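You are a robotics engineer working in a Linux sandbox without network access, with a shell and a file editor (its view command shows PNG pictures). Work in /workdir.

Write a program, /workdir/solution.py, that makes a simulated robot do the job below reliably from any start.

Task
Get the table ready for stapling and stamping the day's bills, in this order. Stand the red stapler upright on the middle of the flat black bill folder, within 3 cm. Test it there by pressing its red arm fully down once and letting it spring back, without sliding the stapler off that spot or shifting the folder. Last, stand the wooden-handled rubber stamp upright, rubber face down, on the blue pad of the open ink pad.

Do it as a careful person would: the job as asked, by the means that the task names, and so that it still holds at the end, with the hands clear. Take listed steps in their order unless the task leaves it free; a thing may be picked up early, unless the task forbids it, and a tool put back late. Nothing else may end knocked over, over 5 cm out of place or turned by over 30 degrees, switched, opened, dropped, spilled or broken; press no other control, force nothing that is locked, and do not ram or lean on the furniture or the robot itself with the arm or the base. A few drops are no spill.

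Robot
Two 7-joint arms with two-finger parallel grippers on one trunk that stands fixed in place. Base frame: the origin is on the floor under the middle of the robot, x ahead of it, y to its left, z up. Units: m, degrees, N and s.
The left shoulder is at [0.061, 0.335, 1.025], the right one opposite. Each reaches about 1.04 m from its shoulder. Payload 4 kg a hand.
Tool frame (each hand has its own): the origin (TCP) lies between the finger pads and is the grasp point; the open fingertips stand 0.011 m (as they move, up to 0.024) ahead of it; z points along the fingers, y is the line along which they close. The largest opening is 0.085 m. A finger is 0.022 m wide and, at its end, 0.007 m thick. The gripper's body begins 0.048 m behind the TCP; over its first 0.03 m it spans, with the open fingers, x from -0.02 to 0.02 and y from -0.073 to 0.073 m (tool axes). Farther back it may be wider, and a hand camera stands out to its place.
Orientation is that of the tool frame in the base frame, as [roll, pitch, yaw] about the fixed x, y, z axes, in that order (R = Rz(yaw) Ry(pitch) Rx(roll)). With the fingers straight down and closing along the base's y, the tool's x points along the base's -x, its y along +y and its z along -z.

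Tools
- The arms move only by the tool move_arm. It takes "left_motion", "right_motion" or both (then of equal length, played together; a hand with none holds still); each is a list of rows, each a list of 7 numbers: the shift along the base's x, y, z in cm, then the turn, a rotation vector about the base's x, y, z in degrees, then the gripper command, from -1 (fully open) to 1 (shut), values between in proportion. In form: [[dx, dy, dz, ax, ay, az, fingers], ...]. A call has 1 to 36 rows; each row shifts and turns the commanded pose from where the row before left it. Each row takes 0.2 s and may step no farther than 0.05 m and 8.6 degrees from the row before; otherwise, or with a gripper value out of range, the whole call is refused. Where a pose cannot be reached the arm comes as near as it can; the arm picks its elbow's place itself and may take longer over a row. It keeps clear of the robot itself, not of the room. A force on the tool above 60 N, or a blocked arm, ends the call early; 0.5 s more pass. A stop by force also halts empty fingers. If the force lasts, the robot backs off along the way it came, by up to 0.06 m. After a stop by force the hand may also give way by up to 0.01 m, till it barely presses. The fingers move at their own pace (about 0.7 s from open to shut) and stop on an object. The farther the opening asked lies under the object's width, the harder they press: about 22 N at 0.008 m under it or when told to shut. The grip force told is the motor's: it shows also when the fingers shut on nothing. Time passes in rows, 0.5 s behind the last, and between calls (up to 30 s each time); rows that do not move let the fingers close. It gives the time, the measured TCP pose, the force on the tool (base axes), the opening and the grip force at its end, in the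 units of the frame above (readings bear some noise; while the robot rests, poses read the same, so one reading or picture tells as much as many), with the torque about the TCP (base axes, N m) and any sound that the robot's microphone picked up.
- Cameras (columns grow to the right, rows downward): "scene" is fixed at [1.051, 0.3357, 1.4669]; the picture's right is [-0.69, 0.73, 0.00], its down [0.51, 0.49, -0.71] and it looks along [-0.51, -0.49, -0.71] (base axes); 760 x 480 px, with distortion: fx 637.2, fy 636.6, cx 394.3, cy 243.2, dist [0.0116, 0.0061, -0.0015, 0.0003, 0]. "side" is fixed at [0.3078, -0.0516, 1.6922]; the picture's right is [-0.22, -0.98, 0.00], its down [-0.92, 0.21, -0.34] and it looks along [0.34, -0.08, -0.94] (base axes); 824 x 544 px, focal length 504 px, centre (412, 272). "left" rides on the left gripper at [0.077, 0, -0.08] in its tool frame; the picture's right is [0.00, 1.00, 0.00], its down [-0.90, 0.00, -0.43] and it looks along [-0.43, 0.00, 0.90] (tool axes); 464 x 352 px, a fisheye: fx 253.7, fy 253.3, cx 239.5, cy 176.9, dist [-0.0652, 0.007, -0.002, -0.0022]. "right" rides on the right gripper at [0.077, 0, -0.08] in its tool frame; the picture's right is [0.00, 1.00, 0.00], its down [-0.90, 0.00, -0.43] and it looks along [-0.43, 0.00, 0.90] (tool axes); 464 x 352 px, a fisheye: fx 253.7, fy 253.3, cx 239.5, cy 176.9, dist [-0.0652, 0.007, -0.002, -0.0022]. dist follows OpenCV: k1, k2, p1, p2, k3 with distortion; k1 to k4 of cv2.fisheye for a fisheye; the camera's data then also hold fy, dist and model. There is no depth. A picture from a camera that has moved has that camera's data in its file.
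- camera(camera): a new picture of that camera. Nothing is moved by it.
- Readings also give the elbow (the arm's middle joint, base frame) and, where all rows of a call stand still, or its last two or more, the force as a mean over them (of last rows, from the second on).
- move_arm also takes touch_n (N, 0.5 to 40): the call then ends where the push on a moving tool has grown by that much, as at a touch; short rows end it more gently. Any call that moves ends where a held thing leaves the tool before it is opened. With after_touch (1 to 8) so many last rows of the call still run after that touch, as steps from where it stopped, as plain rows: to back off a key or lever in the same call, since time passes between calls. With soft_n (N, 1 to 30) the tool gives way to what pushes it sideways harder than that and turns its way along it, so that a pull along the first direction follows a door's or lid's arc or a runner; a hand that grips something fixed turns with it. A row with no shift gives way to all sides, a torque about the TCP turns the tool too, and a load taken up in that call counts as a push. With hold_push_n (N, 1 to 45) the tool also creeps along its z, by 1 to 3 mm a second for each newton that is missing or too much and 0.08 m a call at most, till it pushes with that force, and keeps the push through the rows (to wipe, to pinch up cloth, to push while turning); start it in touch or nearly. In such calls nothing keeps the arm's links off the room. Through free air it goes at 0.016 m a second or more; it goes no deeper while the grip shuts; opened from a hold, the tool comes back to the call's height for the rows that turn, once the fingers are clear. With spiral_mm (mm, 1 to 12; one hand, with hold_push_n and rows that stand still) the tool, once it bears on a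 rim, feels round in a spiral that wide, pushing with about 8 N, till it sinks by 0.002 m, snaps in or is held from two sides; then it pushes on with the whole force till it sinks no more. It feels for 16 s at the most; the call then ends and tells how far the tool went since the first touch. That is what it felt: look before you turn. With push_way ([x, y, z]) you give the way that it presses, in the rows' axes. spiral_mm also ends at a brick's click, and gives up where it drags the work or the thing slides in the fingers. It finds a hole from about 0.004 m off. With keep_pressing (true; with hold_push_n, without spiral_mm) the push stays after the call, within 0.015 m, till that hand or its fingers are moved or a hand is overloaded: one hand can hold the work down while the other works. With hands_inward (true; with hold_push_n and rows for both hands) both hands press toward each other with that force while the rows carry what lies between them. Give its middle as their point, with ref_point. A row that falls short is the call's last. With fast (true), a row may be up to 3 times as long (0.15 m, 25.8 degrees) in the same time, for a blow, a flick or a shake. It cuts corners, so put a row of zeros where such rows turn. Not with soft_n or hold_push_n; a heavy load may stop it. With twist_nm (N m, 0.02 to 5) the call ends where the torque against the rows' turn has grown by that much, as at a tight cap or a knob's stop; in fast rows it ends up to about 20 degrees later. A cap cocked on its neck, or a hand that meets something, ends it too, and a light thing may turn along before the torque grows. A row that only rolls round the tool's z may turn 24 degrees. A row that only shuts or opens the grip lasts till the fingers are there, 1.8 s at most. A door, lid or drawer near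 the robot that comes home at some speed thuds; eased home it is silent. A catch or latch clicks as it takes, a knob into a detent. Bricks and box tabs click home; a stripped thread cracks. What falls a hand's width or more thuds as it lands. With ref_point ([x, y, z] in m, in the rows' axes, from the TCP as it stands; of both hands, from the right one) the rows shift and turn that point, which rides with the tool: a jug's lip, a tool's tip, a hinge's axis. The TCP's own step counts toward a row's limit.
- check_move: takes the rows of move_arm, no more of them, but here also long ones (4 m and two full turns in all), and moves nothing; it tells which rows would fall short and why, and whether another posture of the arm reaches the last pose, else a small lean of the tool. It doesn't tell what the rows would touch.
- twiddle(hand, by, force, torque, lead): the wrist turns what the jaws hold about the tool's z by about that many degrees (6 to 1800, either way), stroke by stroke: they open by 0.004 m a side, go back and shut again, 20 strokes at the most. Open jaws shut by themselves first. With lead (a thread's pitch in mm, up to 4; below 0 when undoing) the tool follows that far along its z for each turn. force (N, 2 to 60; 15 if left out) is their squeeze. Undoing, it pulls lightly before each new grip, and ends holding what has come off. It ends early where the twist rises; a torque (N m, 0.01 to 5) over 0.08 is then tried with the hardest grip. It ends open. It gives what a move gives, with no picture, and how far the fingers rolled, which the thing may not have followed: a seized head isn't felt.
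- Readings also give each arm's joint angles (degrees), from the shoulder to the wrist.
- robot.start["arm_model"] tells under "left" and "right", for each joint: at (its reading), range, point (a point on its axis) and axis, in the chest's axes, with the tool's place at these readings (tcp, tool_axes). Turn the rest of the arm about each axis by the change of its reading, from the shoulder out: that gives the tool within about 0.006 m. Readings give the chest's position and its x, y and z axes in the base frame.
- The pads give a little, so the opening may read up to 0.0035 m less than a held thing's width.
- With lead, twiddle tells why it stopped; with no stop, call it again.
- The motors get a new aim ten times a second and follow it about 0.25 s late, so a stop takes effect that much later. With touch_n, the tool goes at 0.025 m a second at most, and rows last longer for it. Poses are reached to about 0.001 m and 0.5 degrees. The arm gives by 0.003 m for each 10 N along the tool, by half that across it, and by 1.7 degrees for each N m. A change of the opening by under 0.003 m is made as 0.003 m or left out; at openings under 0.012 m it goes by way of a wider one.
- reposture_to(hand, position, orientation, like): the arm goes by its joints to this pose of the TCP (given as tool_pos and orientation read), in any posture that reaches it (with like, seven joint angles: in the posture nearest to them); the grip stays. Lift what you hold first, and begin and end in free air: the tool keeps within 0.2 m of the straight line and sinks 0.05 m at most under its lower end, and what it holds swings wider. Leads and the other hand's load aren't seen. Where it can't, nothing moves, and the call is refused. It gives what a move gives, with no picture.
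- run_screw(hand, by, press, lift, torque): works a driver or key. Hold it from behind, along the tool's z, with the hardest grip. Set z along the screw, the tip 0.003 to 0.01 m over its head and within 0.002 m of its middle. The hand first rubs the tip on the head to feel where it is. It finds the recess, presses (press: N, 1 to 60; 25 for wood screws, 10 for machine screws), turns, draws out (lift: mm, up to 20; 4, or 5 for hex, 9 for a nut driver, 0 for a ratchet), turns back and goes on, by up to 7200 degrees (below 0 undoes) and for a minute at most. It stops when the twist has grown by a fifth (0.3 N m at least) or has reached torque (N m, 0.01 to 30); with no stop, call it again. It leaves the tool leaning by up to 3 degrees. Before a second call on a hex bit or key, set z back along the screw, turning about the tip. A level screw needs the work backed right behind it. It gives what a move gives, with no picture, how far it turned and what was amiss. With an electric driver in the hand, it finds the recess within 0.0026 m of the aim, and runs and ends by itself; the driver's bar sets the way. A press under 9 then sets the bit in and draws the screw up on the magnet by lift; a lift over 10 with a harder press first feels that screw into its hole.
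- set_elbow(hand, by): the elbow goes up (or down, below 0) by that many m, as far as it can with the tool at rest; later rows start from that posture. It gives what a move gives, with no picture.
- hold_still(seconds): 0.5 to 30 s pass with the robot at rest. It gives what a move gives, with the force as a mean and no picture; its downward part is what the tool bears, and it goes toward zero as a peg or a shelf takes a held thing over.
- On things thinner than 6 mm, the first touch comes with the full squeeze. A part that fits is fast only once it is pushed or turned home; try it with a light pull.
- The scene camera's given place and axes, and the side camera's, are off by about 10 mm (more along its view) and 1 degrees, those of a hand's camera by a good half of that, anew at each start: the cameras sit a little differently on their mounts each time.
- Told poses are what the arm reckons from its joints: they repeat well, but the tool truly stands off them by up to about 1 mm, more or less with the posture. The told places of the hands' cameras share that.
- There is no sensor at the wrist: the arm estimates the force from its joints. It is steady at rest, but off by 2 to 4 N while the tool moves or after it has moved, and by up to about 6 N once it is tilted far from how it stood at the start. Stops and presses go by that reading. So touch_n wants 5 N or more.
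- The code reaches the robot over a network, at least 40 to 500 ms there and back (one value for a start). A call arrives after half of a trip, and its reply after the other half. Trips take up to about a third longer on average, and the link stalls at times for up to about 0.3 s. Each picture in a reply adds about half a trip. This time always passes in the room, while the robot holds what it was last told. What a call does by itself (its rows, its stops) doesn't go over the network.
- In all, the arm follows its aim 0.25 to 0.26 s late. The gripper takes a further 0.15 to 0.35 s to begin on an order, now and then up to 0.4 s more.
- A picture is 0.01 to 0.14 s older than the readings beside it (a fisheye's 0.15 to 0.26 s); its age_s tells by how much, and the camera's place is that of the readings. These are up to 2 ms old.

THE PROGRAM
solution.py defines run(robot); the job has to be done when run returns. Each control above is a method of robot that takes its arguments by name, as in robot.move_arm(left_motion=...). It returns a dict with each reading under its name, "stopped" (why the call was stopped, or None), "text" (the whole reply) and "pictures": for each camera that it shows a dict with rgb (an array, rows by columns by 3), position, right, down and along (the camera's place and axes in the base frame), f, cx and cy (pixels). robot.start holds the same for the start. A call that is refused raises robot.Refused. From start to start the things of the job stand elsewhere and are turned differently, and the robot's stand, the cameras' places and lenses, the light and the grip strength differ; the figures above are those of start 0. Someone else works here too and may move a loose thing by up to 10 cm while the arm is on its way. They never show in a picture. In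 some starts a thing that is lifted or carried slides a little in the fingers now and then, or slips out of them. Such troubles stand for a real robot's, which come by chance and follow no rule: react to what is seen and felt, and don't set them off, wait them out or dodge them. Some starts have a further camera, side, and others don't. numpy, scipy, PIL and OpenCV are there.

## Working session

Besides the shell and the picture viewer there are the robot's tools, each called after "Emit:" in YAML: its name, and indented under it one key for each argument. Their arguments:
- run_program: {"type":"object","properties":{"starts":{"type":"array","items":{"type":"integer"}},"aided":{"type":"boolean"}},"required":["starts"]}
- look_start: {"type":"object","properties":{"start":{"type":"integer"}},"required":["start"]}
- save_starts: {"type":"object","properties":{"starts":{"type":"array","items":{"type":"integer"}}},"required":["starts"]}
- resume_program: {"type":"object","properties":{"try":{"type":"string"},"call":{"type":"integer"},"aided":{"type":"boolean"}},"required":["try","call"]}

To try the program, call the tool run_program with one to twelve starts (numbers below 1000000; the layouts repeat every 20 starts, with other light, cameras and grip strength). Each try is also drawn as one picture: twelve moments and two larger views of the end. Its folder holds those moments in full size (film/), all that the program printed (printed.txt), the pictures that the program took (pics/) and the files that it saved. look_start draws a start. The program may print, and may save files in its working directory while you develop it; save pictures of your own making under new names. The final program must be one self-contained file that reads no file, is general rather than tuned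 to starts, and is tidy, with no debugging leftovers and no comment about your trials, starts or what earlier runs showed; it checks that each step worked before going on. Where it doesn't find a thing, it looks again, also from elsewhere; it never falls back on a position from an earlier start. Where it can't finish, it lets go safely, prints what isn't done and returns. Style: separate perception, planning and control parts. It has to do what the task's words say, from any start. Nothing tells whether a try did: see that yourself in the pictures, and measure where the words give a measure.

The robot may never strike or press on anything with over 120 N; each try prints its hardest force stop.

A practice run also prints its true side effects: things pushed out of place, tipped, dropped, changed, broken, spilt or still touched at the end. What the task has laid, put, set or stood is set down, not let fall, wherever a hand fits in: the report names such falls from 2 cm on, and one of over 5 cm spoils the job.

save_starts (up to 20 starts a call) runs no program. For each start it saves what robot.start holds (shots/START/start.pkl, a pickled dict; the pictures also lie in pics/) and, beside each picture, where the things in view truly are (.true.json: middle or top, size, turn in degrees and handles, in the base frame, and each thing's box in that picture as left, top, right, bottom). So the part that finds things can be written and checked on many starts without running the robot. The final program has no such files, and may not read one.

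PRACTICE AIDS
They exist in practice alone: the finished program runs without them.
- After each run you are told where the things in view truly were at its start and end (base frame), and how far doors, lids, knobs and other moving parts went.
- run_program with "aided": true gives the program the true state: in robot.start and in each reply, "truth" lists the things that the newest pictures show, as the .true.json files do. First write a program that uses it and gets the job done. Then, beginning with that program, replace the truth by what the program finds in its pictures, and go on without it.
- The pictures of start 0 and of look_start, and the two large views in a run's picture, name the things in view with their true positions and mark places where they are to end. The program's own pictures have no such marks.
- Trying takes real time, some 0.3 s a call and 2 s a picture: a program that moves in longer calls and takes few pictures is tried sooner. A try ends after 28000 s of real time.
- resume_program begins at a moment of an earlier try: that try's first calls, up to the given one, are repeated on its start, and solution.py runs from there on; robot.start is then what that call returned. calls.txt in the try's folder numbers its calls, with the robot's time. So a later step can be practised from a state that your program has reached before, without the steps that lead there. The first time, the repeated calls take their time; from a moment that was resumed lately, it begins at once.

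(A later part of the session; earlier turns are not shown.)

```bash
cd /workdir && cat src/c_perception.py
```

```text
# =============================================================================
# Perception
# =============================================================================

WELL_SHOWN = 0.55           # with this share of its outline in a picture, a thing can be measured


class View:
    """One picture and its camera.  `mount` holds the camera's offset and tilt on its mount."""

    def __init__(self, picture, mount=None, tool=None, opening=0.085):
        self.rgb = cv2.GaussianBlur(np.asarray(picture["rgb"], np.float32), (0, 0), 0.6)
        self.told_place = np.asarray(picture["position"], float)
        self.told_axes = Rotation.from_matrix([picture["right"], picture["down"], picture["along"]]).as_matrix()
        self.focal = np.array([picture["f"], picture.get("fy", picture["f"])], float)
        self.centre = np.array([picture["cx"], picture["cy"]], float)
        self.distortion = np.r_[np.asarray(picture.get("dist", ()), float), np.zeros(5)][:5]
        self.fisheye = picture.get("model") == "fisheye"
        self.mount = np.zeros(6) if mount is None else mount
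        self.tool = tool
        self.gripper = [] if tool is None else [box.moved(tool) for box in self._gripper_boxes(opening)]
        self._colours = {}

    @staticmethod
    def _gripper_boxes(opening):
        inner, tip = opening / 2 - 0.003, fingertip_reach(opening) + 0.005
        boxes = [Box.spanning((-0.035, 0.035), (-0.05, 0.05), (-0.12, -0.052))]
        for side in (1, -1):
            boxes.append(Box.spanning((-0.014, 0.014), (side * inner, side * (inner + 0.016)), (-0.03, tip)))
            boxes.append(Box.spanning((-0.022, 0.022), (side * inner * 0.7, side * 0.08), (-0.08, tip - 0.038)))
        return boxes

    @property
    def eye(self):
        return self.told_place + self.mount[:3] @ self.told_axes

    def colour(self, kind):
        if kind not in self._colours:
            self._colours[kind] = kind.colour(*self.rgb.transpose(2, 0, 1)).astype(np.float32)
        return self._colours[kind]

    def _rays(self, points):
        return (points - self.eye) @ self.told_axes.T @ spin(self.mount[3:])[:3, :3]

    def project(self, points):
        ray, k = self._rays(points), self.distortion
        if self.fisheye:
            off_axis = np.minimum(np.arctan2(np.hypot(ray[..., 0], ray[..., 1]), ray[..., 2]), 1.4)
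            radius = off_axis * np.polyval([*k[3::-1], 1], off_axis ** 2)
            return unit(ray[..., :2]) * radius[..., None] * self.focal + self.centre
        x, y = (np.clip(ray[..., i] / np.maximum(ray[..., 2], 1e-3), -2, 2) for i in (0, 1))
        r2 = x * x + y * y
        gain = np.polyval([k[4], k[1], k[0], 1], r2)
        return np.stack([x * gain + 2 * k[2] * x * y + k[3] * (r2 + 2 * x * x),
                         y * gain + 2 * k[3] * x * y + k[2] * (r2 + 2 * y * y)], axis=-1) * self.focal + self.centre

    def sees(self, points, blockers=()):
        """Whether each point lies in the picture, with neither the gripper nor a blocker before it."""
        pixels = self.project(points)
        seen = ((pixels > 3) & (pixels < np.array(self.rgb.shape[1::-1]) - 4)).all(axis=-1)
        if self.fisheye:
            seen &= np.linalg.norm(pixels - self.centre, axis=-1) < 0.95 * self.focal[0]
        for box in (*self.gripper, *blockers):
            seen[seen] = ~box.hides(self.eye, points[seen])
        return seen

    def is_close_to(self, point):
        """Whether the camera looks down on a point from near enough to measure it well."""
        ray = self.eye - point
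        return np.linalg.norm(ray) < np.clip(1.5 * ray[2], 0.23, 0.38)

    def sample(self, kind, pixels):
        pixels = pixels.astype(np.float32)
        return cv2.remap(self.colour(kind), pixels[..., 0], pixels[..., 1], cv2.INTER_LINEAR,
                         borderMode=cv2.BORDER_REPLICATE)


@dataclass(eq=False)
class Thing:
    """A thing at a place, with how well the picture bears that out."""
    kind: Kind
    pose: np.ndarray
    fit: float = 0.0        # share of its visible outline that lies on an edge of its colour
    shown: float = 0.0      # share of its outline that is visible
    match: float = 0.0      # how well its colour fills the outline and no more, up to 1
    views: list = field(default_factory=list)       # hand pictures that show it at this place

    @property
    def upright(self):
        return self.pose[2, 2] > np.cos(np.radians(20))

    @property
    def lying(self):
        return self.pose[2, 2] < np.cos(np.radians(55))

    def boxes(self):
        return [box.moved(self.pose) for box in self.kind.bulk]

    def end_for_end(self):
        """The thing turned round so that its outline stays about where it is."""
        axis = SHELL_UP if self.kind is STAPLER and self.lying else UP
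        return Thing(self.kind, self.pose @ turned_about(np.eye(4), spin(np.pi * axis), SHELL_MIDDLE))


def coloured_parts(kind, pose, eye):
    """A thing's parts as seen from an eye.  The stapler's shell is open below: from there only its near flank shows."""
    ray = apply(np.linalg.inv(pose), eye) - SHELL_MIDDLE
    from_below = kind is STAPLER and ray @ SHELL_UP < 0
    return [apply(pose, part[part[:, 1] * np.sign(ray[1]) > -1e-5] if from_below else part) - eye for part in kind.parts]


def outline(view, kind, pose, samples=140):
    """Points on a thing's silhouette (in its own frame) and their outward directions in the picture."""
    parts = coloured_parts(kind, pose, view.eye)
    ahead = unit(unit(np.concatenate(parts)).mean(axis=0))
    across = unit(np.cross(ahead, np.eye(3)[np.argmin(np.abs(ahead))]))
    plane = np.array([across, np.cross(ahead, across)])

    def flat(rays):
        return rays @ plane.T / np.maximum(rays @ ahead, 1e-3)[:, None]

    rims = [part[cv2.convexHull(flat(part).astype(np.float32), returnPoints=False)[:, 0]] for part in parts]
    rims = [np.vstack([rim, rim[:1]]) for rim in rims]
    lengths = [np.linalg.norm(np.diff(rim, axis=0), axis=1) for rim in rims]
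    normals = [unit(np.diff(flat(rim), axis=0)) @ [[0, -1], [1, 0]] for rim in rims]
    spacing = sum(length.sum() for length in lengths) / samples
    points, outward = [], []
    for i, (rim, length) in enumerate(zip(rims, lengths)):
        ends = np.r_[0, np.cumsum(length)]
        along = np.arange(spacing / 2, ends[-1], spacing)
        edge = np.searchsorted(ends, along) - 1
        rays = rim[edge] + ((along - ends[edge]) / length[edge])[:, None] * (rim[edge + 1] - rim[edge])
        free = np.ones(len(rays), bool)
        for j in set(range(len(rims))) - {i}:
            free &= (((flat(rays)[:, None] - flat(rims[j])[:-1]) * normals[j]).sum(axis=-1) > 0).any(axis=1)
        points.append(rays[free] + view.eye)
        outward.append(normals[i][edge][free] @ plane)
    points, outward = np.concatenate(points), np.concatenate(outward)
    for label in kind.labels:
        bare = label.moved(pose).distance(points) > 0
        points, outward = points[bare], outward[bare]
    return apply(np.linalg.inv(pose), points), unit(view.project(points + 1e-4 * outward) - view.project(points))


@dataclass
class Edges:
    """Where the edges of a thing's colour lie along its expected outline."""
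    view: View
    points: np.ndarray      # in the thing's frame
    pixels: np.ndarray
    normals: np.ndarray
    fit: float
    shown: float

    def errors(self, pose):
        return ((self.view.project(apply(pose, self.points)) - self.pixels) * self.normals).sum(axis=1)


def trace_edges(view, kind, pose, reach, blockers=()):
    """Look for the edge of the thing's colour within `reach` metres of its outline."""
    points, normals = outline(view, kind, pose)
    placed = apply(pose, points)
    seen = view.sees(placed, blockers)
    if seen.sum() < 12:
        return Edges(view, points[:0], normals[:0], normals[:0], 0.0, 0.0)
    points, normals, placed = points[seen], normals[seen], placed[seen]
    per_metre = view.focal[0] / np.median(np.linalg.norm(placed - view.eye, axis=1))
    span = max(reach * per_metre, 2.5)
    steps = np.arange(-span - 3, span + 3, 0.25)
    expected = view.project(placed)
    profiles = view.sample(kind, expected[:, None] + steps[:, None] * normals[:, None])
    drop = -ndimage.gaussian_filter1d(profiles, 3.5, axis=1, order=1) * 4
    peaks = (drop >= np.roll(drop, 1, axis=1)) & (drop >= np.roll(drop, -1, axis=1)) & (np.abs(steps) <= span)
    drop = np.where(peaks, drop * (1 - 0.4 * (steps / span) ** 2), 0)
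    found, offset = drop.max(axis=1) > 0.05, steps[drop.argmax(axis=1)]
    fit = np.mean(found * np.exp(-0.5 * (offset / (0.7 + 0.0004 * per_metre)) ** 2))
    pixels = expected + offset[:, None] * normals
    return Edges(view, points[found], pixels[found], normals[found], float(fit), float(seen.mean()))


def coverage(view, thing, blockers):
    """The share of a thing's visible inside that has its colour."""
    rim = apply(thing.pose, outline(view, thing.kind, thing.pose)[0])
    points = np.concatenate([rim.mean(axis=0) + scale * (rim - rim.mean(axis=0)) for scale in (0.3, 0.6, 0.85)])
    points = points[view.sees(points, blockers)]
    return float(np.mean(view.sample(thing.kind, view.project(points)[None]) > 0.4)) if len(points) else 0.0


def softened(errors, scale):
    """Errors rescaled so that least squares pays little heed to those far above `scale`."""
    return np.sign(errors) * scale * np.sqrt(np.log1p((errors / scale) ** 2))


def slid(pose, change):
    """A pose slid level by change[:2] and turned about the vertical by change[2] radians."""
    return shift(*change[:2]) @ turned_about(pose, spin([0, 0, change[2]]), pose[:3, 3])


def nudged_about(pivot):
    """A move that shifts a pose by change[:3] and turns it about a point by the rotation vector change[3:]."""
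    return lambda pose, change: shift(*change[:3]) @ turned_about(pose, spin(change[3:]), pivot)


def settle(views, thing, blockers=(), move=slid, spread=(0.03, 0.03, 0.5), reaches=(0.009, 0.006, 0.003, 0.002)):
    """Fit a thing's outline to some pictures.  It may move by `move`, each way by about `spread`."""
    spread, change = np.asarray(spread), np.zeros(len(spread))
    for reach in reaches:
        traced = [trace_edges(view, thing.kind, move(thing.pose, change), reach, blockers) for view in views]
        if sum(len(edges.points) for edges in traced) < 12:
            break

        def errors(values):
            pose = move(thing.pose, values)
            return np.r_[softened(np.concatenate([edges.errors(pose) for edges in traced]), 350 * reach), values / spread]

        change = least_squares(errors, change, x_scale=spread, max_nfev=6).x
    pose = move(thing.pose, change)
    traced = [trace_edges(view, thing.kind, pose, 0.002, blockers) for view in views]
    shown = np.array([edges.shown for edges in traced])
    return Thing(thing.kind, pose, shown @ [edges.fit for edges in traced] / (shown.sum() + 1e-9), shown.max(), thing.match)


class TopView:
    """How much a level patch at a kind's height has that kind's colour: -1 to 1, and 0 where hidden."""

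    def __init__(self, view, kind, area, level, blockers):
        self.view, self.kind, self.level = view, kind, level
        vertices = np.concatenate(kind.parts)
        self.size = np.ptp(vertices, axis=0)
        self.height = level + (vertices[:, 2].min() + vertices[:, 2].max()) / 2
        self.border = int(1.5 * self.size.max() / kind.grain)
        self.origin = area.pose[:2, 3] - area.half[:2] - self.border * kind.grain
        counts = (2 * area.half[:2] / kind.grain).astype(int) + 2 * self.border + 1
        cells = np.moveaxis(np.indices(counts), 0, -1) * kind.grain + self.origin
        points = np.dstack([cells, np.full(counts, self.height)])
        colour = 2 * np.clip(view.sample(kind, view.project(points)), 0, 1) - 1
        self.seen = view.sees(points, blockers)
        self.colour = (colour * self.seen).astype(np.float32)

    def blobs(self, count):
        """Places of the strongest patches of about the kind's size."""
        width = self.size[:2].min() / self.kind.grain
        colour = (self.colour + 1) * self.seen
        blob = cv2.GaussianBlur(colour, (0, 0), 0.3 * width) - 0.7 * cv2.GaussianBlur(colour, (0, 0), 0.9 * width)
        peaks = (blob == ndimage.maximum_filter(blob, int(width) + 1)) & (blob > 0.15)
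        cells = np.argwhere(peaks[self.border:-self.border, self.border:-self.border]) + self.border
        return cells[np.argsort(-blob[tuple(cells.T)])[:count]] * self.kind.grain + self.origin

    def best_shift(self, pose, reach, rest):
        """Slide a silhouette to where the colour fills it best.  Gives the match and the pose there."""
        grain, eye = self.kind.grain, self.view.eye
        shadows = []
        for rays in coloured_parts(self.kind, pose @ rest, eye):
            shadow = eye[:2] + rays[:, :2] * (self.height - eye[2]) / np.minimum(rays[:, 2:], -0.02)
            shadows.append((shadow - self.origin) / grain)
        rim, slack = 5, int(reach / grain)
        low = np.concatenate(shadows).min(axis=0).astype(int) - rim
        high = np.concatenate(shadows).max(axis=0).astype(int) + rim + 2
        if (low < slack).any() or (high + slack > self.colour.shape).any():
            return -1.0, pose
        inside = np.zeros(high - low, np.uint8)
        for shadow in shadows:
            cv2.fillConvexPoly(inside, cv2.convexHull(np.int32((shadow - low)[:, ::-1] * 16)), 1, shift=4)
        ring = cv2.dilate(inside, np.ones((3, 3)), iterations=rim - 1) - inside
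        pattern = (inside / inside.sum() - ring / ring.sum()).astype(np.float32) / 2
        patch = self.colour[low[0] - slack:high[0] + slack, low[1] - slack:high[1] + slack]
        scores = cv2.matchTemplate(patch, pattern, cv2.TM_CCORR)
        best = np.array(np.unravel_index(scores.argmax(), scores.shape))
        return float(scores.max()), shift(*(best - slack) * grain) @ pose

    def guesses(self, rests):
        """The likeliest poses for each patch of colour, way of resting and half turn."""
        for place, rest in product(self.blobs(5), rests):
            for first in np.arange(0, self.kind.period, 180):
                yaws = np.arange(first, min(first + 180, self.kind.period), 10)
                pose = shift(*place, self.level)
                for reach in (0.4 * self.size.max(), 0.15 * self.size.max()):
                    tries = [self.best_shift(shift(*pose[:3, 3]) @ turn("z", yaw), reach, rest) for yaw in yaws]
                    match, pose = max(tries, key=lambda attempt: attempt[0])
                    if match < 0.15:
                        break
                else:
                    yield Thing(self.kind, pose @ rest, match=match)


def merit(thing):
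    return thing.match + thing.fit * min(1.0, 0.4 + thing.shown)


def credible(thing):
    if not thing.kind.crisp:
        return thing.match > 0.6
    if thing.shown < WELL_SHOWN:
        return thing.shown > 0.25 and thing.match > 0.2 and thing.fit > 0.65
    return thing.match > 0.2 and thing.fit > 0.3 and merit(thing) > 0.6 + 0.3 * thing.shown


def calibrate(mount, things, tool_views, apparent):
    """Adjust a hand camera's mount so that its pictures of the same resting things agree.

    `apparent` gives the poses at which the things appear in the last of the views.
    """
    seen = [(thing, [view for view in thing.views if view in tool_views]) for thing in things]
    seen = [(thing, views) for thing, views in seen if views]
    if not seen:
        return
    spread = np.r_[0.005, 0.005, 0.01, [0.007] * 3, [0.03, 0.03, 0.3] * len(seen)]
    change = np.r_[mount, np.zeros(3 * len(seen))]

    def poses(values):
        return [slid(thing.pose, part) for (thing, _), part in zip(seen, values[6:].reshape(-1, 3))]

    def errors(values, scale):
        mount[:] = values[:6]
        found = [edges.errors(pose) for group, pose in zip(traced, poses(values)) for edges in group]
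        return np.r_[0.3 * softened(np.concatenate(found), scale), values / spread]

    for reach, scales in ((0.006, (10, 3)), (0.004, (1.2,)), (0.002, (0.6,))):
        traced = [[trace_edges(view, thing.kind, apparent.get(thing, pose) if view is tool_views[-1] else pose, reach)
                   for view in views] for (thing, views), pose in zip(seen, poses(change))]
        for scale in scales:
            change = least_squares(errors, change, x_scale=spread, max_nfev=5, args=(scale,)).x
        mount[:], apparent = change[:6], {}
    for (thing, _), pose in zip(seen, poses(change)):
        thing.pose = pose


class Scene:
    """What is known of the things on the table and of the hand cameras' mounts."""

    def __init__(self):
        self.things = {}
        self.mounts = {side: np.zeros(6) for side in ("left", "right")}
        self._looks = {side: [] for side in self.mounts}
        self._placings = []         # each place at which a thing has been measured
        self._surveyed = []

    def boxes(self, without=()):
        return [box for kind, thing in self.things.items() if kind not in without for box in thing.boxes()]

    def footprints(self):
        """Points of the table on which things have been seen."""
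        sure = [thing for thing in self._placings if thing.fit > 0.6 and thing.pose[2, 3] < TABLE_HEIGHT + 0.005]
        return np.vstack([*self._surveyed, *(apply(thing.pose, part) for thing in sure for part in thing.kind.parts)])

    def blockers(self, kind):
        """Boxes that may hide a part of this kind of thing."""
        return self.boxes(without=(kind, FOLDER, PAD, TREE))

    def level_under(self, kind, point):
        """Height of what a thing of this kind would rest on at a point."""
        for base, height in ((FOLDER, FOLDER_THICKNESS), (PAD, PAD_HEIGHT)):
            if kind in (STAPLER, STAMP) and base in self.things:
                top = self.things[base].boxes()[-1]
                if (np.abs(top.local(point)) < top.half)[:2].all():
                    return TABLE_HEIGHT + height
        return TABLE_HEIGHT

    def search(self, view, kind, area=WORK_AREA, tipped=False):
        """The places within an area where a picture may show a kind of thing, best first."""
        blockers = self.blockers(kind)
        rests = [np.eye(4)] + (kind.fallen if tipped else [])
        level = self.level_under(kind, area.pose[:3, 3]) if area is not WORK_AREA else TABLE_HEIGHT
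        top_view = TopView(view, kind, area, level, blockers)
        guesses = sorted(top_view.guesses(rests), key=lambda guess: -guess.match)
        if not kind.crisp:
            return guesses
        guesses = [guess for guess in guesses[:10] if guess.match > guesses[0].match - 0.25]
        for guess in guesses:
            ray = np.r_[guess.pose[:2, 3], top_view.height] - view.eye
            guess.pose = shift(*ray * (self.level_under(kind, guess.pose[:3, 3]) - level) / ray[2]) @ guess.pose
        return sorted((settle([view], guess, blockers) for guess in guesses), key=merit, reverse=True)

    def survey(self, views, kinds, tipped=False):
        """Find things anywhere on the table, trusting places on which several pictures agree."""
        for kind in kinds:
            self.things.pop(kind, None)
            found = [[thing for thing in self.search(view, kind, tipped=tipped) if self._has_room(thing)]
                     for view in views]
            doubt = 0.9 if kind.crisp else 0.2
            best_vote = 0.35 if kind.crisp else 0.15
            for candidate in (thing for things in found for thing in things):
                near = [[thing for thing in things if apart(thing.pose, candidate.pose) < 0.06] for things in found]
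                voters = [things[0] for things in near if things and merit(things[0]) > doubt]
                weights = np.array([merit(thing) - doubt for thing in voters])
                if weights.sum() > best_vote:
                    best_vote, pose = weights.sum(), voters[weights.argmax()].pose.copy()
                    pose[:2, 3] = np.average([thing.pose[:2, 3] for thing in voters], axis=0, weights=weights)
                    self.things[kind] = Thing(kind, pose)
        self._surveyed += [self.things[kind].pose[:3, 3].copy() for kind in kinds if kind in self.things]

    def _has_room(self, thing):
        tall = [other for other in self.things.values() if not other.kind.crisp]
        return all(apart(thing.pose, other.pose) > 0.06 for other in tall)

    def seen_from_two_sides(self, thing, side):
        headings = [heading(view.tool) for view in thing.views if view.mount is self.mounts[side]]
        return any(abs(wrap(first - second)) > 60 for first, second in product(headings, headings))

    def update(self, view, side, held=None, tipped=()):
        """Take in a hand's picture.  Gives for each kind whether it is measured (True), gone (False) or neither."""
        sightings = {kind: self._follow(view, kind, kind in tipped) for kind in list(self.things) if kind is not held}
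        apparent = {self._enter(sighting, view): sighting.pose for sighting in sightings.values() if sighting}
        if held is None:
            self._looks[side] = self._looks[side][:4] + self._looks[side][4:][-3:] + [view]
            calibrate(self.mounts[side], self._placings, self._looks[side], apparent)
        for thing, pose in apparent.items():
            self._refine(thing, pose, side, thing.kind in tipped)
        return {kind: sighting and True for kind, sighting in sightings.items()}

    def _follow(self, view, kind, tipped):
        """Check a thing's place against a picture.  Gives the thing if it can be measured, and False if it is gone."""
        known, blockers = self.things[kind], self.blockers(kind)
        close = view.is_close_to(known.pose[:3, 3])
        as_known = settle([view], known, blockers, spread=(0.001, 0.001, 0.01), reaches=(0.003,))
        if as_known.shown < (0.2 if close and kind.crisp else 0.8) or (as_known.fit > 0.6 and as_known.shown < WELL_SHOWN):
            return None
        thing = settle([view], known, blockers) if kind.crisp else Thing(kind, known.pose)
        if thing.fit < (0.75 if close and thing.shown > 0.85 else 0.6):
            area = Box(shift(*known.pose[:3, 3]), np.array([0.13, 0.13, 0]))
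            found = next(filter(credible, self.search(view, kind, area, tipped or not known.upright)), None)
            if found and (found.fit > thing.fit + 0.1 or not kind.crisp):
                thing = found
            elif thing.fit < 0.4:
                return False if close and coverage(view, known, blockers) < 0.7 else None
        if thing.upright and known.upright and abs(wrap(heading(thing.pose) - heading(known.pose))) > 165:
            thing = settle([view], thing.end_for_end(), blockers) if kind.crisp else thing
        if kind.crisp and close and thing.shown > WELL_SHOWN:
            return thing
        if not kind.crisp or (apart(thing.pose, known.pose) > 0.025 and thing.fit > 0.65 and thing.shown > 0.25):
            self.things[kind] = Thing(kind, thing.pose)
        return None

    def _enter(self, sighting, view):
        """Add a picture to the thing's present placing, or open a new placing if the thing has plainly moved."""
        known = self.things[sighting.kind]
        if known not in self._placings or apart(sighting.pose, known.pose) > 0.035 or swing(sighting.pose, known.pose) > 12:
            known = self.things[sighting.kind] = sighting
            self._placings.append(known)
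        known.views.append(view)
        return known

    def _refine(self, thing, apparent, side, tipped):
        """Measure a thing in its newest picture, and forget older ones that disagree."""
        kind, blockers, (*older, newest) = thing.kind, self.blockers(thing.kind), thing.views[-5:]
        if self.seen_from_two_sides(thing, side):
            thing.pose = self._joint_pose(thing, tipped)
        shared, alone = (settle([newest], Thing(kind, pose), blockers) for pose in (thing.pose, apparent))
        fresh = alone if alone.fit > shared.fit + 0.2 else shared
        thing.pose, thing.fit, thing.shown = fresh.pose, fresh.fit, fresh.shown
        for view in older:
            then = settle([view], thing, blockers, reaches=(0.006, 0.003))
            if then.fit < 0.3 or apart(then.pose, thing.pose) > 0.005:
                thing.views.remove(view)

    def _joint_pose(self, thing, tipped):
        """Pictures from two sides also tell the nose from the tail, and whether a thing rests on some edge."""
        blockers, views = self.blockers(thing.kind), thing.views[-4:]
        ways = [thing, thing.end_for_end()] if thing.kind is STAPLER else [thing]
        ways = [settle(views, way, blockers) for way in ways]
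        best = max(ways, key=lambda way: way.fit)
        if tipped and best.fit < 0.7:
            free = nudged_about(thing.boxes()[-1].pose[:3, 3])
            for way in [settle(views, way, blockers, free, spread=[0.01] * 3 + [0.2] * 3) for way in ways]:
                lowest = min(box.corners()[:, 2].min() for box in way.boxes()) - TABLE_HEIGHT
                if way.fit > max(best.fit + 0.1, 0.6) and -0.006 < lowest < PAD_HEIGHT + 0.004:
                    best = way
        return best.pose

    def find_in_hand(self, view, kind, expected):
        """Where a held thing is: about as expected, unless the picture plainly shows that it has slid or swung."""
        move, closing_axis = nudged_about(view.tool[:3, 3]), view.tool[:3, 1]
        best = settle([view], Thing(kind, expected), move=move, spread=[0.0003] * 3 + [0.004] * 3, reaches=(0.003, 0.002))
        for swung, sunk in product((0, -15, 15, -30, 30), (0, 0.01, 0.02)):
            if best.fit > 0.65:
                break
            start = move(expected, np.r_[0, 0, -sunk, np.radians(swung) * closing_axis])
            thing = settle([view], Thing(kind, start), move=move, spread=(0.004, 0.004, 0.006, 0.12, 0.12, 0.12),
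                           reaches=(0.008, 0.006, 0.004, 0.002, 0.001))
            if thing.fit > max(best.fit + 0.1, 0.6) and thing.fit * thing.shown > 0.3:
                best = thing
        return best if best.fit > 0.5 else Thing(kind, expected)
```

```bash
cd /workdir && cat src/d_planning.py
```

```text
# =============================================================================
# Planning
# =============================================================================

OPEN = 0.085
APPROACH_OPENING = 0.064
SNUG_OPENING = 0.048        # for a thing that stands close beside another
HOVER = 0.095               # the hand looks and waits this far back along its fingers
CARRY_HEIGHTS = {STAPLER: 0.06, STAMP: 0.047}       # of a carried thing's underside over the table
SAGGED_HEIGHT = 0.032       # it may slide down to about here in the fingers
FINGERS_DOWN = np.diag([-1.0, 1.0, -1.0, 1.0])
CAMERA_IN_TOOL = np.array([0.077, 0.0, -0.08])
TABLE = Box.spanning((0.15, 1.3), (-0.8, 0.8), (0, TABLE_HEIGHT))
MAST = Box.spanning((-0.1, -0.02), (-0.03, 0.03), (0, 1.8))


def backed(pose, distance=HOVER):
    return pose @ shift(z=-distance)


def raised(pose, height):
    return shift(z=max(0.0, height - pose[2, 3])) @ pose


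def likeness(pose, headings):
    """By how many degrees a pose falls short of a quarter turn from each of some headings."""
    return sum(max(0.0, 90 - abs(wrap(heading(pose) - other))) for other in headings)


def cheapest_first(options):
    """The choices among (cost, choice) pairs that have a finite cost."""
    return [choice for cost, choice in sorted(options, key=lambda option: option[0]) if np.isfinite(cost)]


def leaning(azimuth, lean, flipped=False):
    """Tool orientation whose fingers point down and, by `lean`, toward `azimuth`; the jaws close level."""
    return turn("z", azimuth) @ turn("y", -lean) @ FINGERS_DOWN @ turn("z", 180 * flipped)


def between(start, end, share, long_way=False):
    """The pose part way from one to another, turning about the vertical the short or the long way."""
    quaternion = Rotation.from_matrix(end[:3, :3] @ start[:3, :3].T).as_quat()
    twist = wrap(np.degrees(2 * np.arctan2(quaternion[2], quaternion[3])))
    twist -= 360 * np.sign(twist) * long_way
    rest = rotvec_between(start, turn("z", -twist) @ end)
    pose = turn("z", share * twist) @ spin(share * rest) @ start
    pose[:3, 3] = start[:3, 3] + share * (end[:3, 3] - start[:3, 3])
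    return pose


def path_through(keys, stride=0.025, turning=6.0):
    """One pose for each row of a move through key poses, easing in and out at each."""
    path = []
    for start, end in zip(keys, keys[1:]):
        length = max(np.linalg.norm(end[:3, 3] - start[:3, 3]) / stride, swing(start, end) / turning)
        if length > 1e-3:
            speeds = np.ones(int(np.ceil(length)) + 1)
            speeds[[0, -1]] = 0.5
            path += [between(start, end, share) for share in np.cumsum(speeds) / speeds.sum()]
    return path or keys[-1:]


def finger_balls(opening):
    """Rows of (x, y, z, radius) in the tool frame that cover the fingers."""
    half, tip = opening / 2, fingertip_reach(opening)
    pads = [(x, side * (half + 0.004), z, 0.007)
            for side, x, z in product((1, -1), (-0.006, 0.006), (tip - 0.006, tip - 0.02))]
    links = [ball for side in (1, -1) for ball in ((0, side * (half + 0.014), -0.025, 0.018),
                                                   (0, side * (0.034 + half / 2), -0.06, 0.024))]
    return np.array(pads + links)


BODY_BALLS = np.array([
    (0, 0, -0.070, 0.026), (0, 0, -0.105, 0.045), (0, 0, -0.15, 0.05), (0, 0, -0.2, 0.052), (0, 0, -0.25, 0.052),
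    (0, 0, -0.31, 0.06), (0.08, 0, -0.092, 0.028), (-0.045, 0, -0.1, 0.032),
    (0.055, 0.025, -0.175, 0.038), (0.055, -0.025, -0.175, 0.038)])


def hand_balls(opening):
    return np.vstack([finger_balls(opening), BODY_BALLS])


def load_balls(kind, held):
    """Small balls over the faces of a held thing, in the tool frame; `held` is its pose there."""
    points = []
    for box in kind.bulk:
        ticks = [np.linspace(-half, half, int(half / 0.009) + 2) for half in box.half]
        points.append(apply(held @ box.pose, np.array(list(product(*ticks)))))
    points = np.concatenate(points)
    return np.c_[points, np.full(len(points), 0.002)]


def clearance(poses, balls, boxes):
    """For each tool pose, the least gap between its balls and the boxes."""
    poses = np.asarray(poses)
    centres = np.einsum("...ij,bj->...bi", poses[..., :3, :3], balls[:, :3]) + poses[..., None, :3, 3]
    gaps = [(box.distance(centres) - balls[:, 3]).min(axis=-1) for box in boxes]
    return np.min(gaps + [np.ones(poses.shape[:-2])], axis=0)


class Arm:
    """The kinematics of one arm, to rehearse paths before they are played."""

    def __init__(self, start, side):
        model = start["arm_model"][side]
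        chest = shift(*start["chest position"])
        chest[:3, :3] = np.transpose(start["chest axes"])
        tool = shift(*model["tcp"])
        tool[:3, :3] = Rotation.from_matrix(np.transpose(model["tool_axes"])).as_matrix()
        self.side, self.tool = side, chest @ tool
        self.at = np.radians(model["at"])
        self.limits = np.radians(np.array(model["range"]) + [5, -5])
        self.points = apply(chest, model["point"])
        self.axes = unit(np.array(model["axis"]) @ chest[:3, :3].T)
        shoulder, elbow, wrist = self.points[[1, 3, 5]]
        self.shoulder, self.hand_length = shoulder, np.linalg.norm(self.tool[:3, 3] - wrist)
        self.reach = np.linalg.norm(elbow - shoulder) + np.linalg.norm(wrist - elbow)

    def slack(self, poses):
        """How much farther the arm could stretch at these tool poses."""
        wrist = poses[..., :3, 3] - self.hand_length * poses[..., :3, 2]
        return self.reach - np.linalg.norm(wrist - self.shoulder, axis=-1)

    def drawn_in(self, pose, distance):
        """A pose shifted level toward the shoulder."""
        return shift(*distance * unit(self.shoulder - pose[:3, 3])[:2]) @ pose

    def forward(self, joints):
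        """The tool's pose, and each joint's place and axis."""
        moved, points, axes = np.eye(4), [], []
        for point, axis, angle in zip(self.points, self.axes, joints - self.at):
            points.append(apply(moved, point))
            axes.append(moved[:3, :3] @ axis)
            step = spin(axis * angle)
            step[:3, 3] = point - step[:3, :3] @ point
            moved = moved @ step
        return moved @ self.tool, np.array(points), np.array(axes)

    def follow(self, joints, path):
        """Follow a path with the least joint motion, as the robot does.

        Gives the last joint angles and points along the arm at each pose, or None if it can't.
        """
        limbs = []
        tool, points, axes = self.forward(joints)
        for pose in path:
            before = joints
            for gain in (0.5, 1.0, 1.0):
                error = np.r_[pose[:3, 3] - tool[:3, 3], cv2.Rodrigues(pose[:3, :3] @ tool[:3, :3].T)[0].ravel()]
                jacobian = np.vstack([np.cross(axes, tool[:3, 3] - points).T, axes.T])
                joints = joints + gain * jacobian.T @ np.linalg.solve(jacobian @ jacobian.T + 1e-5 * np.eye(6), error)
                tool, points, axes = self.forward(joints)
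            outside = (joints < np.minimum(self.limits[:, 0], before)) | (joints > np.maximum(self.limits[:, 1], before))
            if outside.any() or np.abs(joints - before).max() > 0.35 or np.linalg.norm(pose[:3, 3] - tool[:3, 3]) > 0.002:
                return None
            limbs.append(np.vstack([np.linspace(points[1], points[3], 5)[2:], np.linspace(points[3], points[5], 5)[1:]]))
        return joints, np.array(limbs)


@dataclass
class State:
    """A hand's tool pose and joint angles."""
    arm: Arm
    pose: np.ndarray
    joints: np.ndarray


@dataclass
class Move:
    path: list
    end: State


@dataclass
class Grip:
    """A way to take a thing: the tool's pose in the thing's frame."""
    reach: np.ndarray       # as the open jaws come in
    hold: np.ndarray        # once the jaws have squared the thing
    opening: float
    cost: float


def stapler_grips(opening, offsets):
    """Across the red shell, at some offsets from the centre of weight.  Askew grips are for the edge of reach."""
    grips = []
    for offset, lean, flipped in product(offsets, range(-40, 41, 10), (False, True)):
        at_shell = shift(x=offset - 0.003, z=0.044 + 0.12 * offset)
        square = leaning(0, lean, flipped) @ shift(z=0.003)
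        for skew, roll in product((0, -10, 10), (0, -5, 5, -10, 10, -20, 20)):
            cost = 0.012 * abs(lean) + 0.08 * abs(skew) + 0.12 * abs(roll) + 2000 * offset ** 2
            grips.append(Grip(at_shell @ turn("z", skew) @ turn("x", roll) @ square, at_shell @ square, opening, cost))
    return grips


def stamp_grips(opening):
    """On the round knob, from any side.  A fallen stamp is taken with the fingertips, to keep them off the table."""
    grips = []
    slants = [(lean, 0.0) for lean in range(0, 51, 10)] + list(product(range(40, 81, 10), (0.015, 0.02)))
    for azimuth, (lean, back), flipped in product(range(0, 360, 15), slants, (False, True)):
        if lean or not flipped:
            pose = backed(shift(*KNOB_MIDDLE) @ leaning(azimuth, lean, flipped), back)
            block_hidden = flipped and lean > 10        # the camera then looks down the stamp's axis
            grips.append(Grip(pose, pose, opening, 0.015 * lean + (back / 0.015) ** 3 + 0.2 * block_hidden))
    return grips


ROOMY_GRIPS = {STAPLER: stapler_grips(APPROACH_OPENING, [0.0]), STAMP: stamp_grips(APPROACH_OPENING)}
SNUG_GRIPS = {STAPLER: stapler_grips(SNUG_OPENING, np.arange(-2, 3) * 0.015), STAMP: stamp_grips(SNUG_OPENING)}


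def rolling_arc(stapler):
    """Offsets for a fingertip that draws the base plate's upper edge round its lower one, and then leaves it."""
    outward, angles = unit(-stapler[:3, 2] * [1, 1, 0]), np.radians(np.arange(0, 69, 4))[:, None]
    arc = ((STAPLER_WIDTH * np.sin(angles) + STAPLER_PLATE * (1 - np.cos(angles))) * outward
           + (STAPLER_WIDTH * (np.cos(angles) - 1) + STAPLER_PLATE * np.sin(angles)) * UP)
    return np.vstack([arc, arc[-1] + np.arange(1, 8)[:, None] * (0.003 * outward + 0.001 * UP)])


class Planner:
    """Chooses hands, grips and paths that keep clear of everything the scene knows."""

    def __init__(self, scene):
        self.scene = scene

    def obstacles(self, without=()):
        things = [Box(box.pose, box.half + [0.004, 0.004, 0], box.rounding) for box in self.scene.boxes(without)]
        return things + [MAST, TABLE]

    def rehearse(self, state, path, balls, margin, without=()):
        """The move along a path, if it keeps the margin (or all the room it begins with) everywhere."""
        boxes = self.obstacles(without)
        gaps = clearance([state.pose] + path, balls, boxes)
        if gaps.min() < min(margin, gaps[0] - 0.001) or state.arm.slack(np.array(path)).min() < 0.004:
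            return None
        followed = state.arm.follow(state.joints, path)
        if followed is None:
            return None
        joints, limbs = followed
        gaps = np.min([box.distance(limbs).min(axis=1) for box in boxes], axis=0)
        return Move(path, State(state.arm, path[-1], joints)) if gaps.min() > min(0.07, gaps[0] - 0.001) else None

    def straight(self, state, end, opening, without=()):
        """A short straight move toward or away from a thing."""
        return self.rehearse(state, path_through([state.pose, end], 0.015), hand_balls(opening), 0.002, without)

    def travel(self, state, end, ways=(False, True), lowest=0.0):
        """A move of the empty hand through free air; `ways` tells whether it may turn the long way round."""
        start, balls = state.pose, hand_balls(OPEN)
        margin = min(0.025, float(clearance(end, balls, self.obstacles())) - 0.001)
        if margin < 0.005 or state.arm.slack(end) < 0.008:
            return None
        heights = [height for height in (0, TABLE_HEIGHT + 0.22, SAFE_HEIGHT) if height >= lowest]
        for height, inward, long_way in product(heights, (0, 0.12), ways):
            middle = raised(state.arm.drawn_in(between(start, end, 0.5, long_way), inward), height)
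            routes = [[start, middle, end]] if inward or long_way or height else [[start, end]]
            if height > min(start[2, 3], end[2, 3]) + 0.02:
                top = raised(state.arm.drawn_in(start, inward), height)
                upright = [[start, top, middle, raised(end, height), end], [start, top, middle, end]]
                routes = upright[:1] if lowest else routes + upright
            for keys in routes:
                move = self.rehearse(state, path_through(keys, 0.035, 7.0), balls, margin)
                if move:
                    return move
        return None

    def first_travel(self, state, poses, lowest=0.0):
        """The move to the first of some poses that the hand can get to, with a short turn if that can be."""
        balls, boxes = hand_balls(OPEN), self.obstacles()
        poses = [pose for pose in poses if state.arm.slack(pose) > 0.015 and clearance(pose, balls, boxes) > 0.02]
        tries = [(pose, long_way) for batch in (poses[:6], poses[6:24]) for long_way in (False, True) for pose in batch]
        return next(filter(None, (self.travel(state, pose, (long_way,), lowest) for pose, long_way in tries)), None)

    def park(self, state):
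        """A move up, back and out to the side, where the hand is out of the other one's way."""
        x, y, _ = state.arm.shoulder
        poses = [shift(x + ahead, y + np.sign(y) * aside, SAFE_HEIGHT) @ leaning(azimuth, 0)
                 for ahead, aside in ((0.35, 0.15), (0.45, 0.1), (0.35, 0.03)) for azimuth in range(0, 360, 60)]
        poses[:6] = sorted(poses[:6], key=lambda pose: swing(state.pose, pose))
        return self.first_travel(state, poses)

    def overview(self, state, point, unlike=()):
        """A move high over the table, to where the hand's camera sees a point and all around it."""
        options = []
        for azimuth, lean, flipped in product(range(0, 360, 20), (0, 10, 20, 30), (False, True)):
            pose = shift(*point) @ leaning(azimuth, lean, flipped)
            if lean or not flipped:
                pose = backed(pose, (SAFE_HEIGHT - point[2]) / np.cos(np.radians(lean)))
                options.append((2 * lean + 0.3 * swing(state.pose, pose) + 2 * likeness(pose, unlike), pose))
        return self.first_travel(state, cheapest_first(options), lowest=SAFE_HEIGHT)

    def viewpoint(self, state, point, distance, unlike=()):
        """A move to where the hand's camera sees a point, turned well away from the given headings."""
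        tall = self.scene.boxes(without=JOB_KINDS)
        around = point + 0.05 * np.array([(1, 1, 0), (1, -1, 0), (-1, 1, 0), (-1, -1, 0)])
        options = []
        for azimuth, lean, flipped, nearer in product(range(0, 360, 20), range(0, 41, 10), (False, True), (0, 0.05)):
            pose = backed(shift(*point) @ leaning(azimuth, lean, flipped), distance - nearer)
            eye = apply(pose, CAMERA_IN_TOOL)
            if (lean or not flipped) and not any(box.hides(eye, around).any() for box in tall):
                options.append((2 * lean + 0.3 * swing(state.pose, pose) + 2 * likeness(pose, unlike) + 400 * nearer, pose))
        return self.first_travel(state, cheapest_first(options))

    def goals(self, kind, base):
        """Poses in which a thing stands on the middle of its base, each with a cost."""
        pose = self.scene.things[base].pose
        if kind is STAPLER:
            yaws = range(0, 360, 15)
            return [(pose @ shift(z=FOLDER_THICKNESS) @ turn("z", yaw), 0.003 * abs(wrap(yaw - 90, 180))) for yaw in yaws]
        return [(pose @ shift(z=PAD_HEIGHT) @ turn("z", yaw + off), 0.06 * abs(off))
                for yaw in (0, 180) for off in (0, -5, 5, -10, 10)]

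    def over_table(self, points):
        """Whether points lie amid the places where things have stood, and so surely over the table."""
        hull = cv2.convexHull(self.scene.footprints()[:, :2].astype(np.float32))
        return np.array([cv2.pointPolygonTest(hull, (float(x), float(y)), False) >= 0 for x, y, *_ in points])

    def spare_spots(self, kind, near):
        """Free places on the table to put a thing down and take it anew, each with a cost."""
        grid = np.array([(near[0] + dx, near[1] + dy, TABLE_HEIGHT)
                         for dx, dy in product(np.arange(-0.3, 0.31, 0.025), repeat=2)])
        poses = np.reshape([shift(*spot) @ turn("z", yaw) for spot in grid[self.over_table(grid)]
                            for yaw in range(0, 360, 30)], (-1, 4, 4))
        foot = load_balls(kind, np.eye(4))
        gaps = clearance(poses, foot[foot[:, 2] < 0.001], self.scene.boxes(without=(kind,)))
        costs = 3 * np.linalg.norm(poses[:, :3, 3] - near, axis=1) + 20 * np.maximum(0.04 - gaps, 0)
        middle = 0.6 * kind.bulk[0].corners()
        return [(poses[index], costs[index]) for index in np.argsort(costs)
                if gaps[index] > 0.01 and self.over_table(apply(poses[index], middle)).all()][:120]

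    def lift(self, state, kind, held):
        """The lift of a thing just taken, which also turns a fallen one upright; `held` is its pose in the tool frame."""
        start, up, balls = state.pose, (state.pose @ held)[:3, 2], hand_balls(KNOB_WIDTH)
        top = raised(shift(z=0.015) @ start, TABLE_HEIGHT + CARRY_HEIGHTS[kind] + np.linalg.inv(held)[2, 3])
        fallen = up[2] < 0.9
        rise = self.rehearse(state, path_through([start, shift(z=0.05) @ start if fallen else top], 0.01), balls, 0.002, (kind,))
        if rise is None or not fallen:
            return rise
        balls = np.vstack([balls, load_balls(kind, held)])
        for spot in (top, state.arm.drawn_in(top, 0.08)):
            ends = [turned_about(tipped_to(spot, up, UP), turn("z", yaw), spot[:3, 3]) for yaw in range(-175, 176, 35)]
            for end in cheapest_first((self._strain(state.arm, end, kind) + 0.005 * swing(start, end), end) for end in ends):
                for via in ([], [tipped_to(pose, pose[:3, 2], -UP) for pose in (spot, end)]):
                    move = self.rehearse(rise.end, path_through([rise.end.pose, *via, end], 0.01, 5.0), balls, 0.004, (kind,))
                    if move:
                        return Move(rise.path + move.path, move.end)
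        return None

    def _carry_routes(self, start, end):
        """Key poses of the ways to carry a thing: straight, round, round with the thing turned slim, and over."""
        sideways = unit(np.cross(UP, end[:3, 3] - start[:3, 3]))

        def via(share, aside=0.0, yaw=0.0, long_way=False):
            pose = shift(*aside * sideways) @ between(start, end, share, long_way)
            return turned_about(pose, turn("z", yaw), pose[:3, 3])

        detours = [[via(share, aside)] for aside in (-0.03, 0.03, -0.06, 0.06, -0.1, 0.1, -0.15, 0.15)
                   for share in (0.5, 0.25, 0.75)]
        detours += [[via(0.15, aside / 2, yaw), via(0.65, aside, yaw)]
                    for yaw in (-45, 45, -80, 80) for aside in (0, -0.03, 0.03, -0.06, 0.06, -0.09, 0.09)]
        detours += [[via(0.5, long_way=True)]]
        yield [start, end]
        for keys in detours:
            if self.over_table([key[:3, 3] for key in keys]).all():
                yield [start, *keys, end]
        for long_way, rise in product((False, True), (0.03, 0.07, 0.125)):
            yield [start, *(shift(z=rise) @ key for key in (start, via(0.5, long_way=long_way), end)), end]

    def carry(self, state, kind, held, goal):
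        """A move of a held thing to just over its goal, low over the table if it can be."""
        end = shift(z=TABLE_HEIGHT + CARRY_HEIGHTS[kind] - goal[2, 3]) @ goal @ np.linalg.inv(held)
        sagged = np.linalg.inv(state.pose) @ shift(z=SAGGED_HEIGHT - CARRY_HEIGHTS[kind]) @ state.pose @ held
        balls = np.vstack([hand_balls(KNOB_WIDTH), load_balls(kind, held), load_balls(kind, sagged)])
        margin = min(0.012, float(clearance(end, balls, self.obstacles(without=(kind,)))) - 0.001)
        if margin < 0.003:
            return None
        moves = (self.rehearse(state, path_through(keys, 0.018, 5.0), balls, margin, without=(kind,))
                 for keys in self._carry_routes(state.pose, end))
        return next(filter(None, moves), None)

    def put_down(self, state, kind, held, goal):
        """The carry to a goal, if the hand can then also set the thing down and back away."""
        place = goal @ np.linalg.inv(held)
        carry = self.carry(state, kind, held, goal)
        lower = carry and self.straight(carry.end, place, APPROACH_OPENING, without=(kind,))
        leave = lower and self.straight(lower.end, backed(place), APPROACH_OPENING, without=(kind,))
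        return carry if leave else None

    def _strain(self, arm, poses, kind, opening=APPROACH_OPENING):
        """A cost for working at tool poses near the end of reach or close to things; infinite where it can't."""
        boxes = self.obstacles(without=(kind, FOLDER, PAD))[:-1]
        slack = np.minimum(arm.slack(poses), arm.slack(poses @ shift(z=-HOVER)))
        gaps = np.minimum(clearance(poses, hand_balls(opening), boxes),
                          clearance(poses @ shift(z=-HOVER), hand_balls(OPEN), boxes) - 0.005)
        cost = 25 * np.maximum(0.055 - slack, 0) + 30 * np.maximum(0.04 - gaps, 0)
        return np.where((slack > 0.012) & (gaps > 0.004), cost, np.inf)

    def best_carry(self, state, kind, held, goals):
        """The carry to the best of some goals for a thing in the hand, and that goal."""
        places = np.reshape([goal for goal, _ in goals], (-1, 4, 4)) @ np.linalg.inv(held)
        costs = self._strain(state.arm, places, kind) + [cost for _, cost in goals] + 0.005 * swing(state.pose, places)
        for index in np.argsort(costs)[:min(12, np.isfinite(costs).sum())]:
            carry = self.put_down(state, kind, held, goals[index][0])
            if carry:
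                return carry, goals[index][0]
        return None, None

    def transfer(self, states, kind, grips, goals):
        """The best of some grips, and the move to hover over it, from which a thing can be brought to one of the goals.

        `states` lists the hands, the preferred one first.
        """
        thing, opening = self.scene.things[kind], grips[0].opening
        picks = thing.pose @ np.array([grip.reach for grip in grips])
        fits = (clearance(picks, BODY_BALLS, thing.boxes()) > -0.001) & (picks[:, 2, 2] < -0.55)
        fits &= clearance(picks, hand_balls(KNOB_WIDTH), self.obstacles(without=(kind,))) > 0.001
        options = []
        for rank, state in enumerate(states):
            costs = self._strain(state.arm, picks, kind, opening) + 0.002 * swing(state.pose, picks) + 0.6 * rank
            for number in np.flatnonzero(fits & np.isfinite(costs)):
                grip, pick = grips[number], picks[number]
                places = np.array([goal for goal, _ in goals]) @ grip.hold
                to_place = self._strain(state.arm, places, kind) + 0.005 * swing(pick, places) + [cost for _, cost in goals]
                options.append((costs[number] + grip.cost + to_place.min(), (state, grip, pick)))
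        for state, grip, pick in cheapest_first(options)[:40]:
            held = np.linalg.inv(grip.hold)
            approach = self.travel(state, backed(pick))
            descend = approach and self.straight(approach.end, pick, opening, without=(kind,))
            lift = descend and self.lift(descend.end, kind, held)
            if lift and self.best_carry(lift.end, kind, held, goals)[0]:
                return grip, approach
        return None, None

    def _poke(self, state, options, motion):
        """The move to hover over the best of some (cost, pose) options from which shut fingers can make a motion."""
        costs = [cost + self._strain(state.arm, pose, STAPLER) + 0.005 * swing(state.pose, pose) for cost, pose in options]
        for pose in cheapest_first(zip(costs, (pose for _, pose in options)))[:20]:
            approach = self.travel(state, backed(pose))
            path = path_through([backed(pose), pose], 0.015) + [shift(*offset) @ pose for offset in motion]
            if approach and self.rehearse(approach.end, path, hand_balls(0.0), 0.002, without=(STAPLER,)):
                return approach, pose
        return None, None

    def press(self, state):
        """The move to hover over the stapler's nose, and the tool pose at which shut fingers touch it."""
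        stapler = self.scene.things[STAPLER].pose
        spot, options = apply(stapler, STAPLER_PRESS_SPOT), []
        for lean, azimuth, flipped in product((0, 10, 20, 30), range(0, 360, 45), (False, True)):
            pose = backed(shift(*spot) @ leaning(heading(stapler) + azimuth, lean, flipped), fingertip_reach(0))
            options.append((0.05 * lean + 0.3 * (azimuth % 90 > 0), shift(z=0.011 * np.sin(np.radians(lean))) @ pose))
        return self._poke(state, options, [(0, 0, -0.018)])

    def roll_up(self, state):
        """For a stapler on its side: the move to hover, and the tool pose that touches its base plate's upper edge."""
        stapler = self.scene.things[STAPLER].pose
        spot = apply(stapler, (0, np.sign(stapler[2, 1]) * STAPLER_WIDTH / 2, STAPLER_PLATE - 0.003))
        options = []
        for lean, azimuth, roll in product((0, 10, 20, 30), (0, 180), (90, -90)):
            pose = backed(shift(*spot) @ leaning(heading(stapler) + azimuth, lean) @ turn("z", roll), fingertip_reach(0))
            options.append((0.05 * lean, shift(z=0.007 * np.sin(np.radians(lean))) @ pose))
        return self._poke(state, options, rolling_arc(stapler))
```

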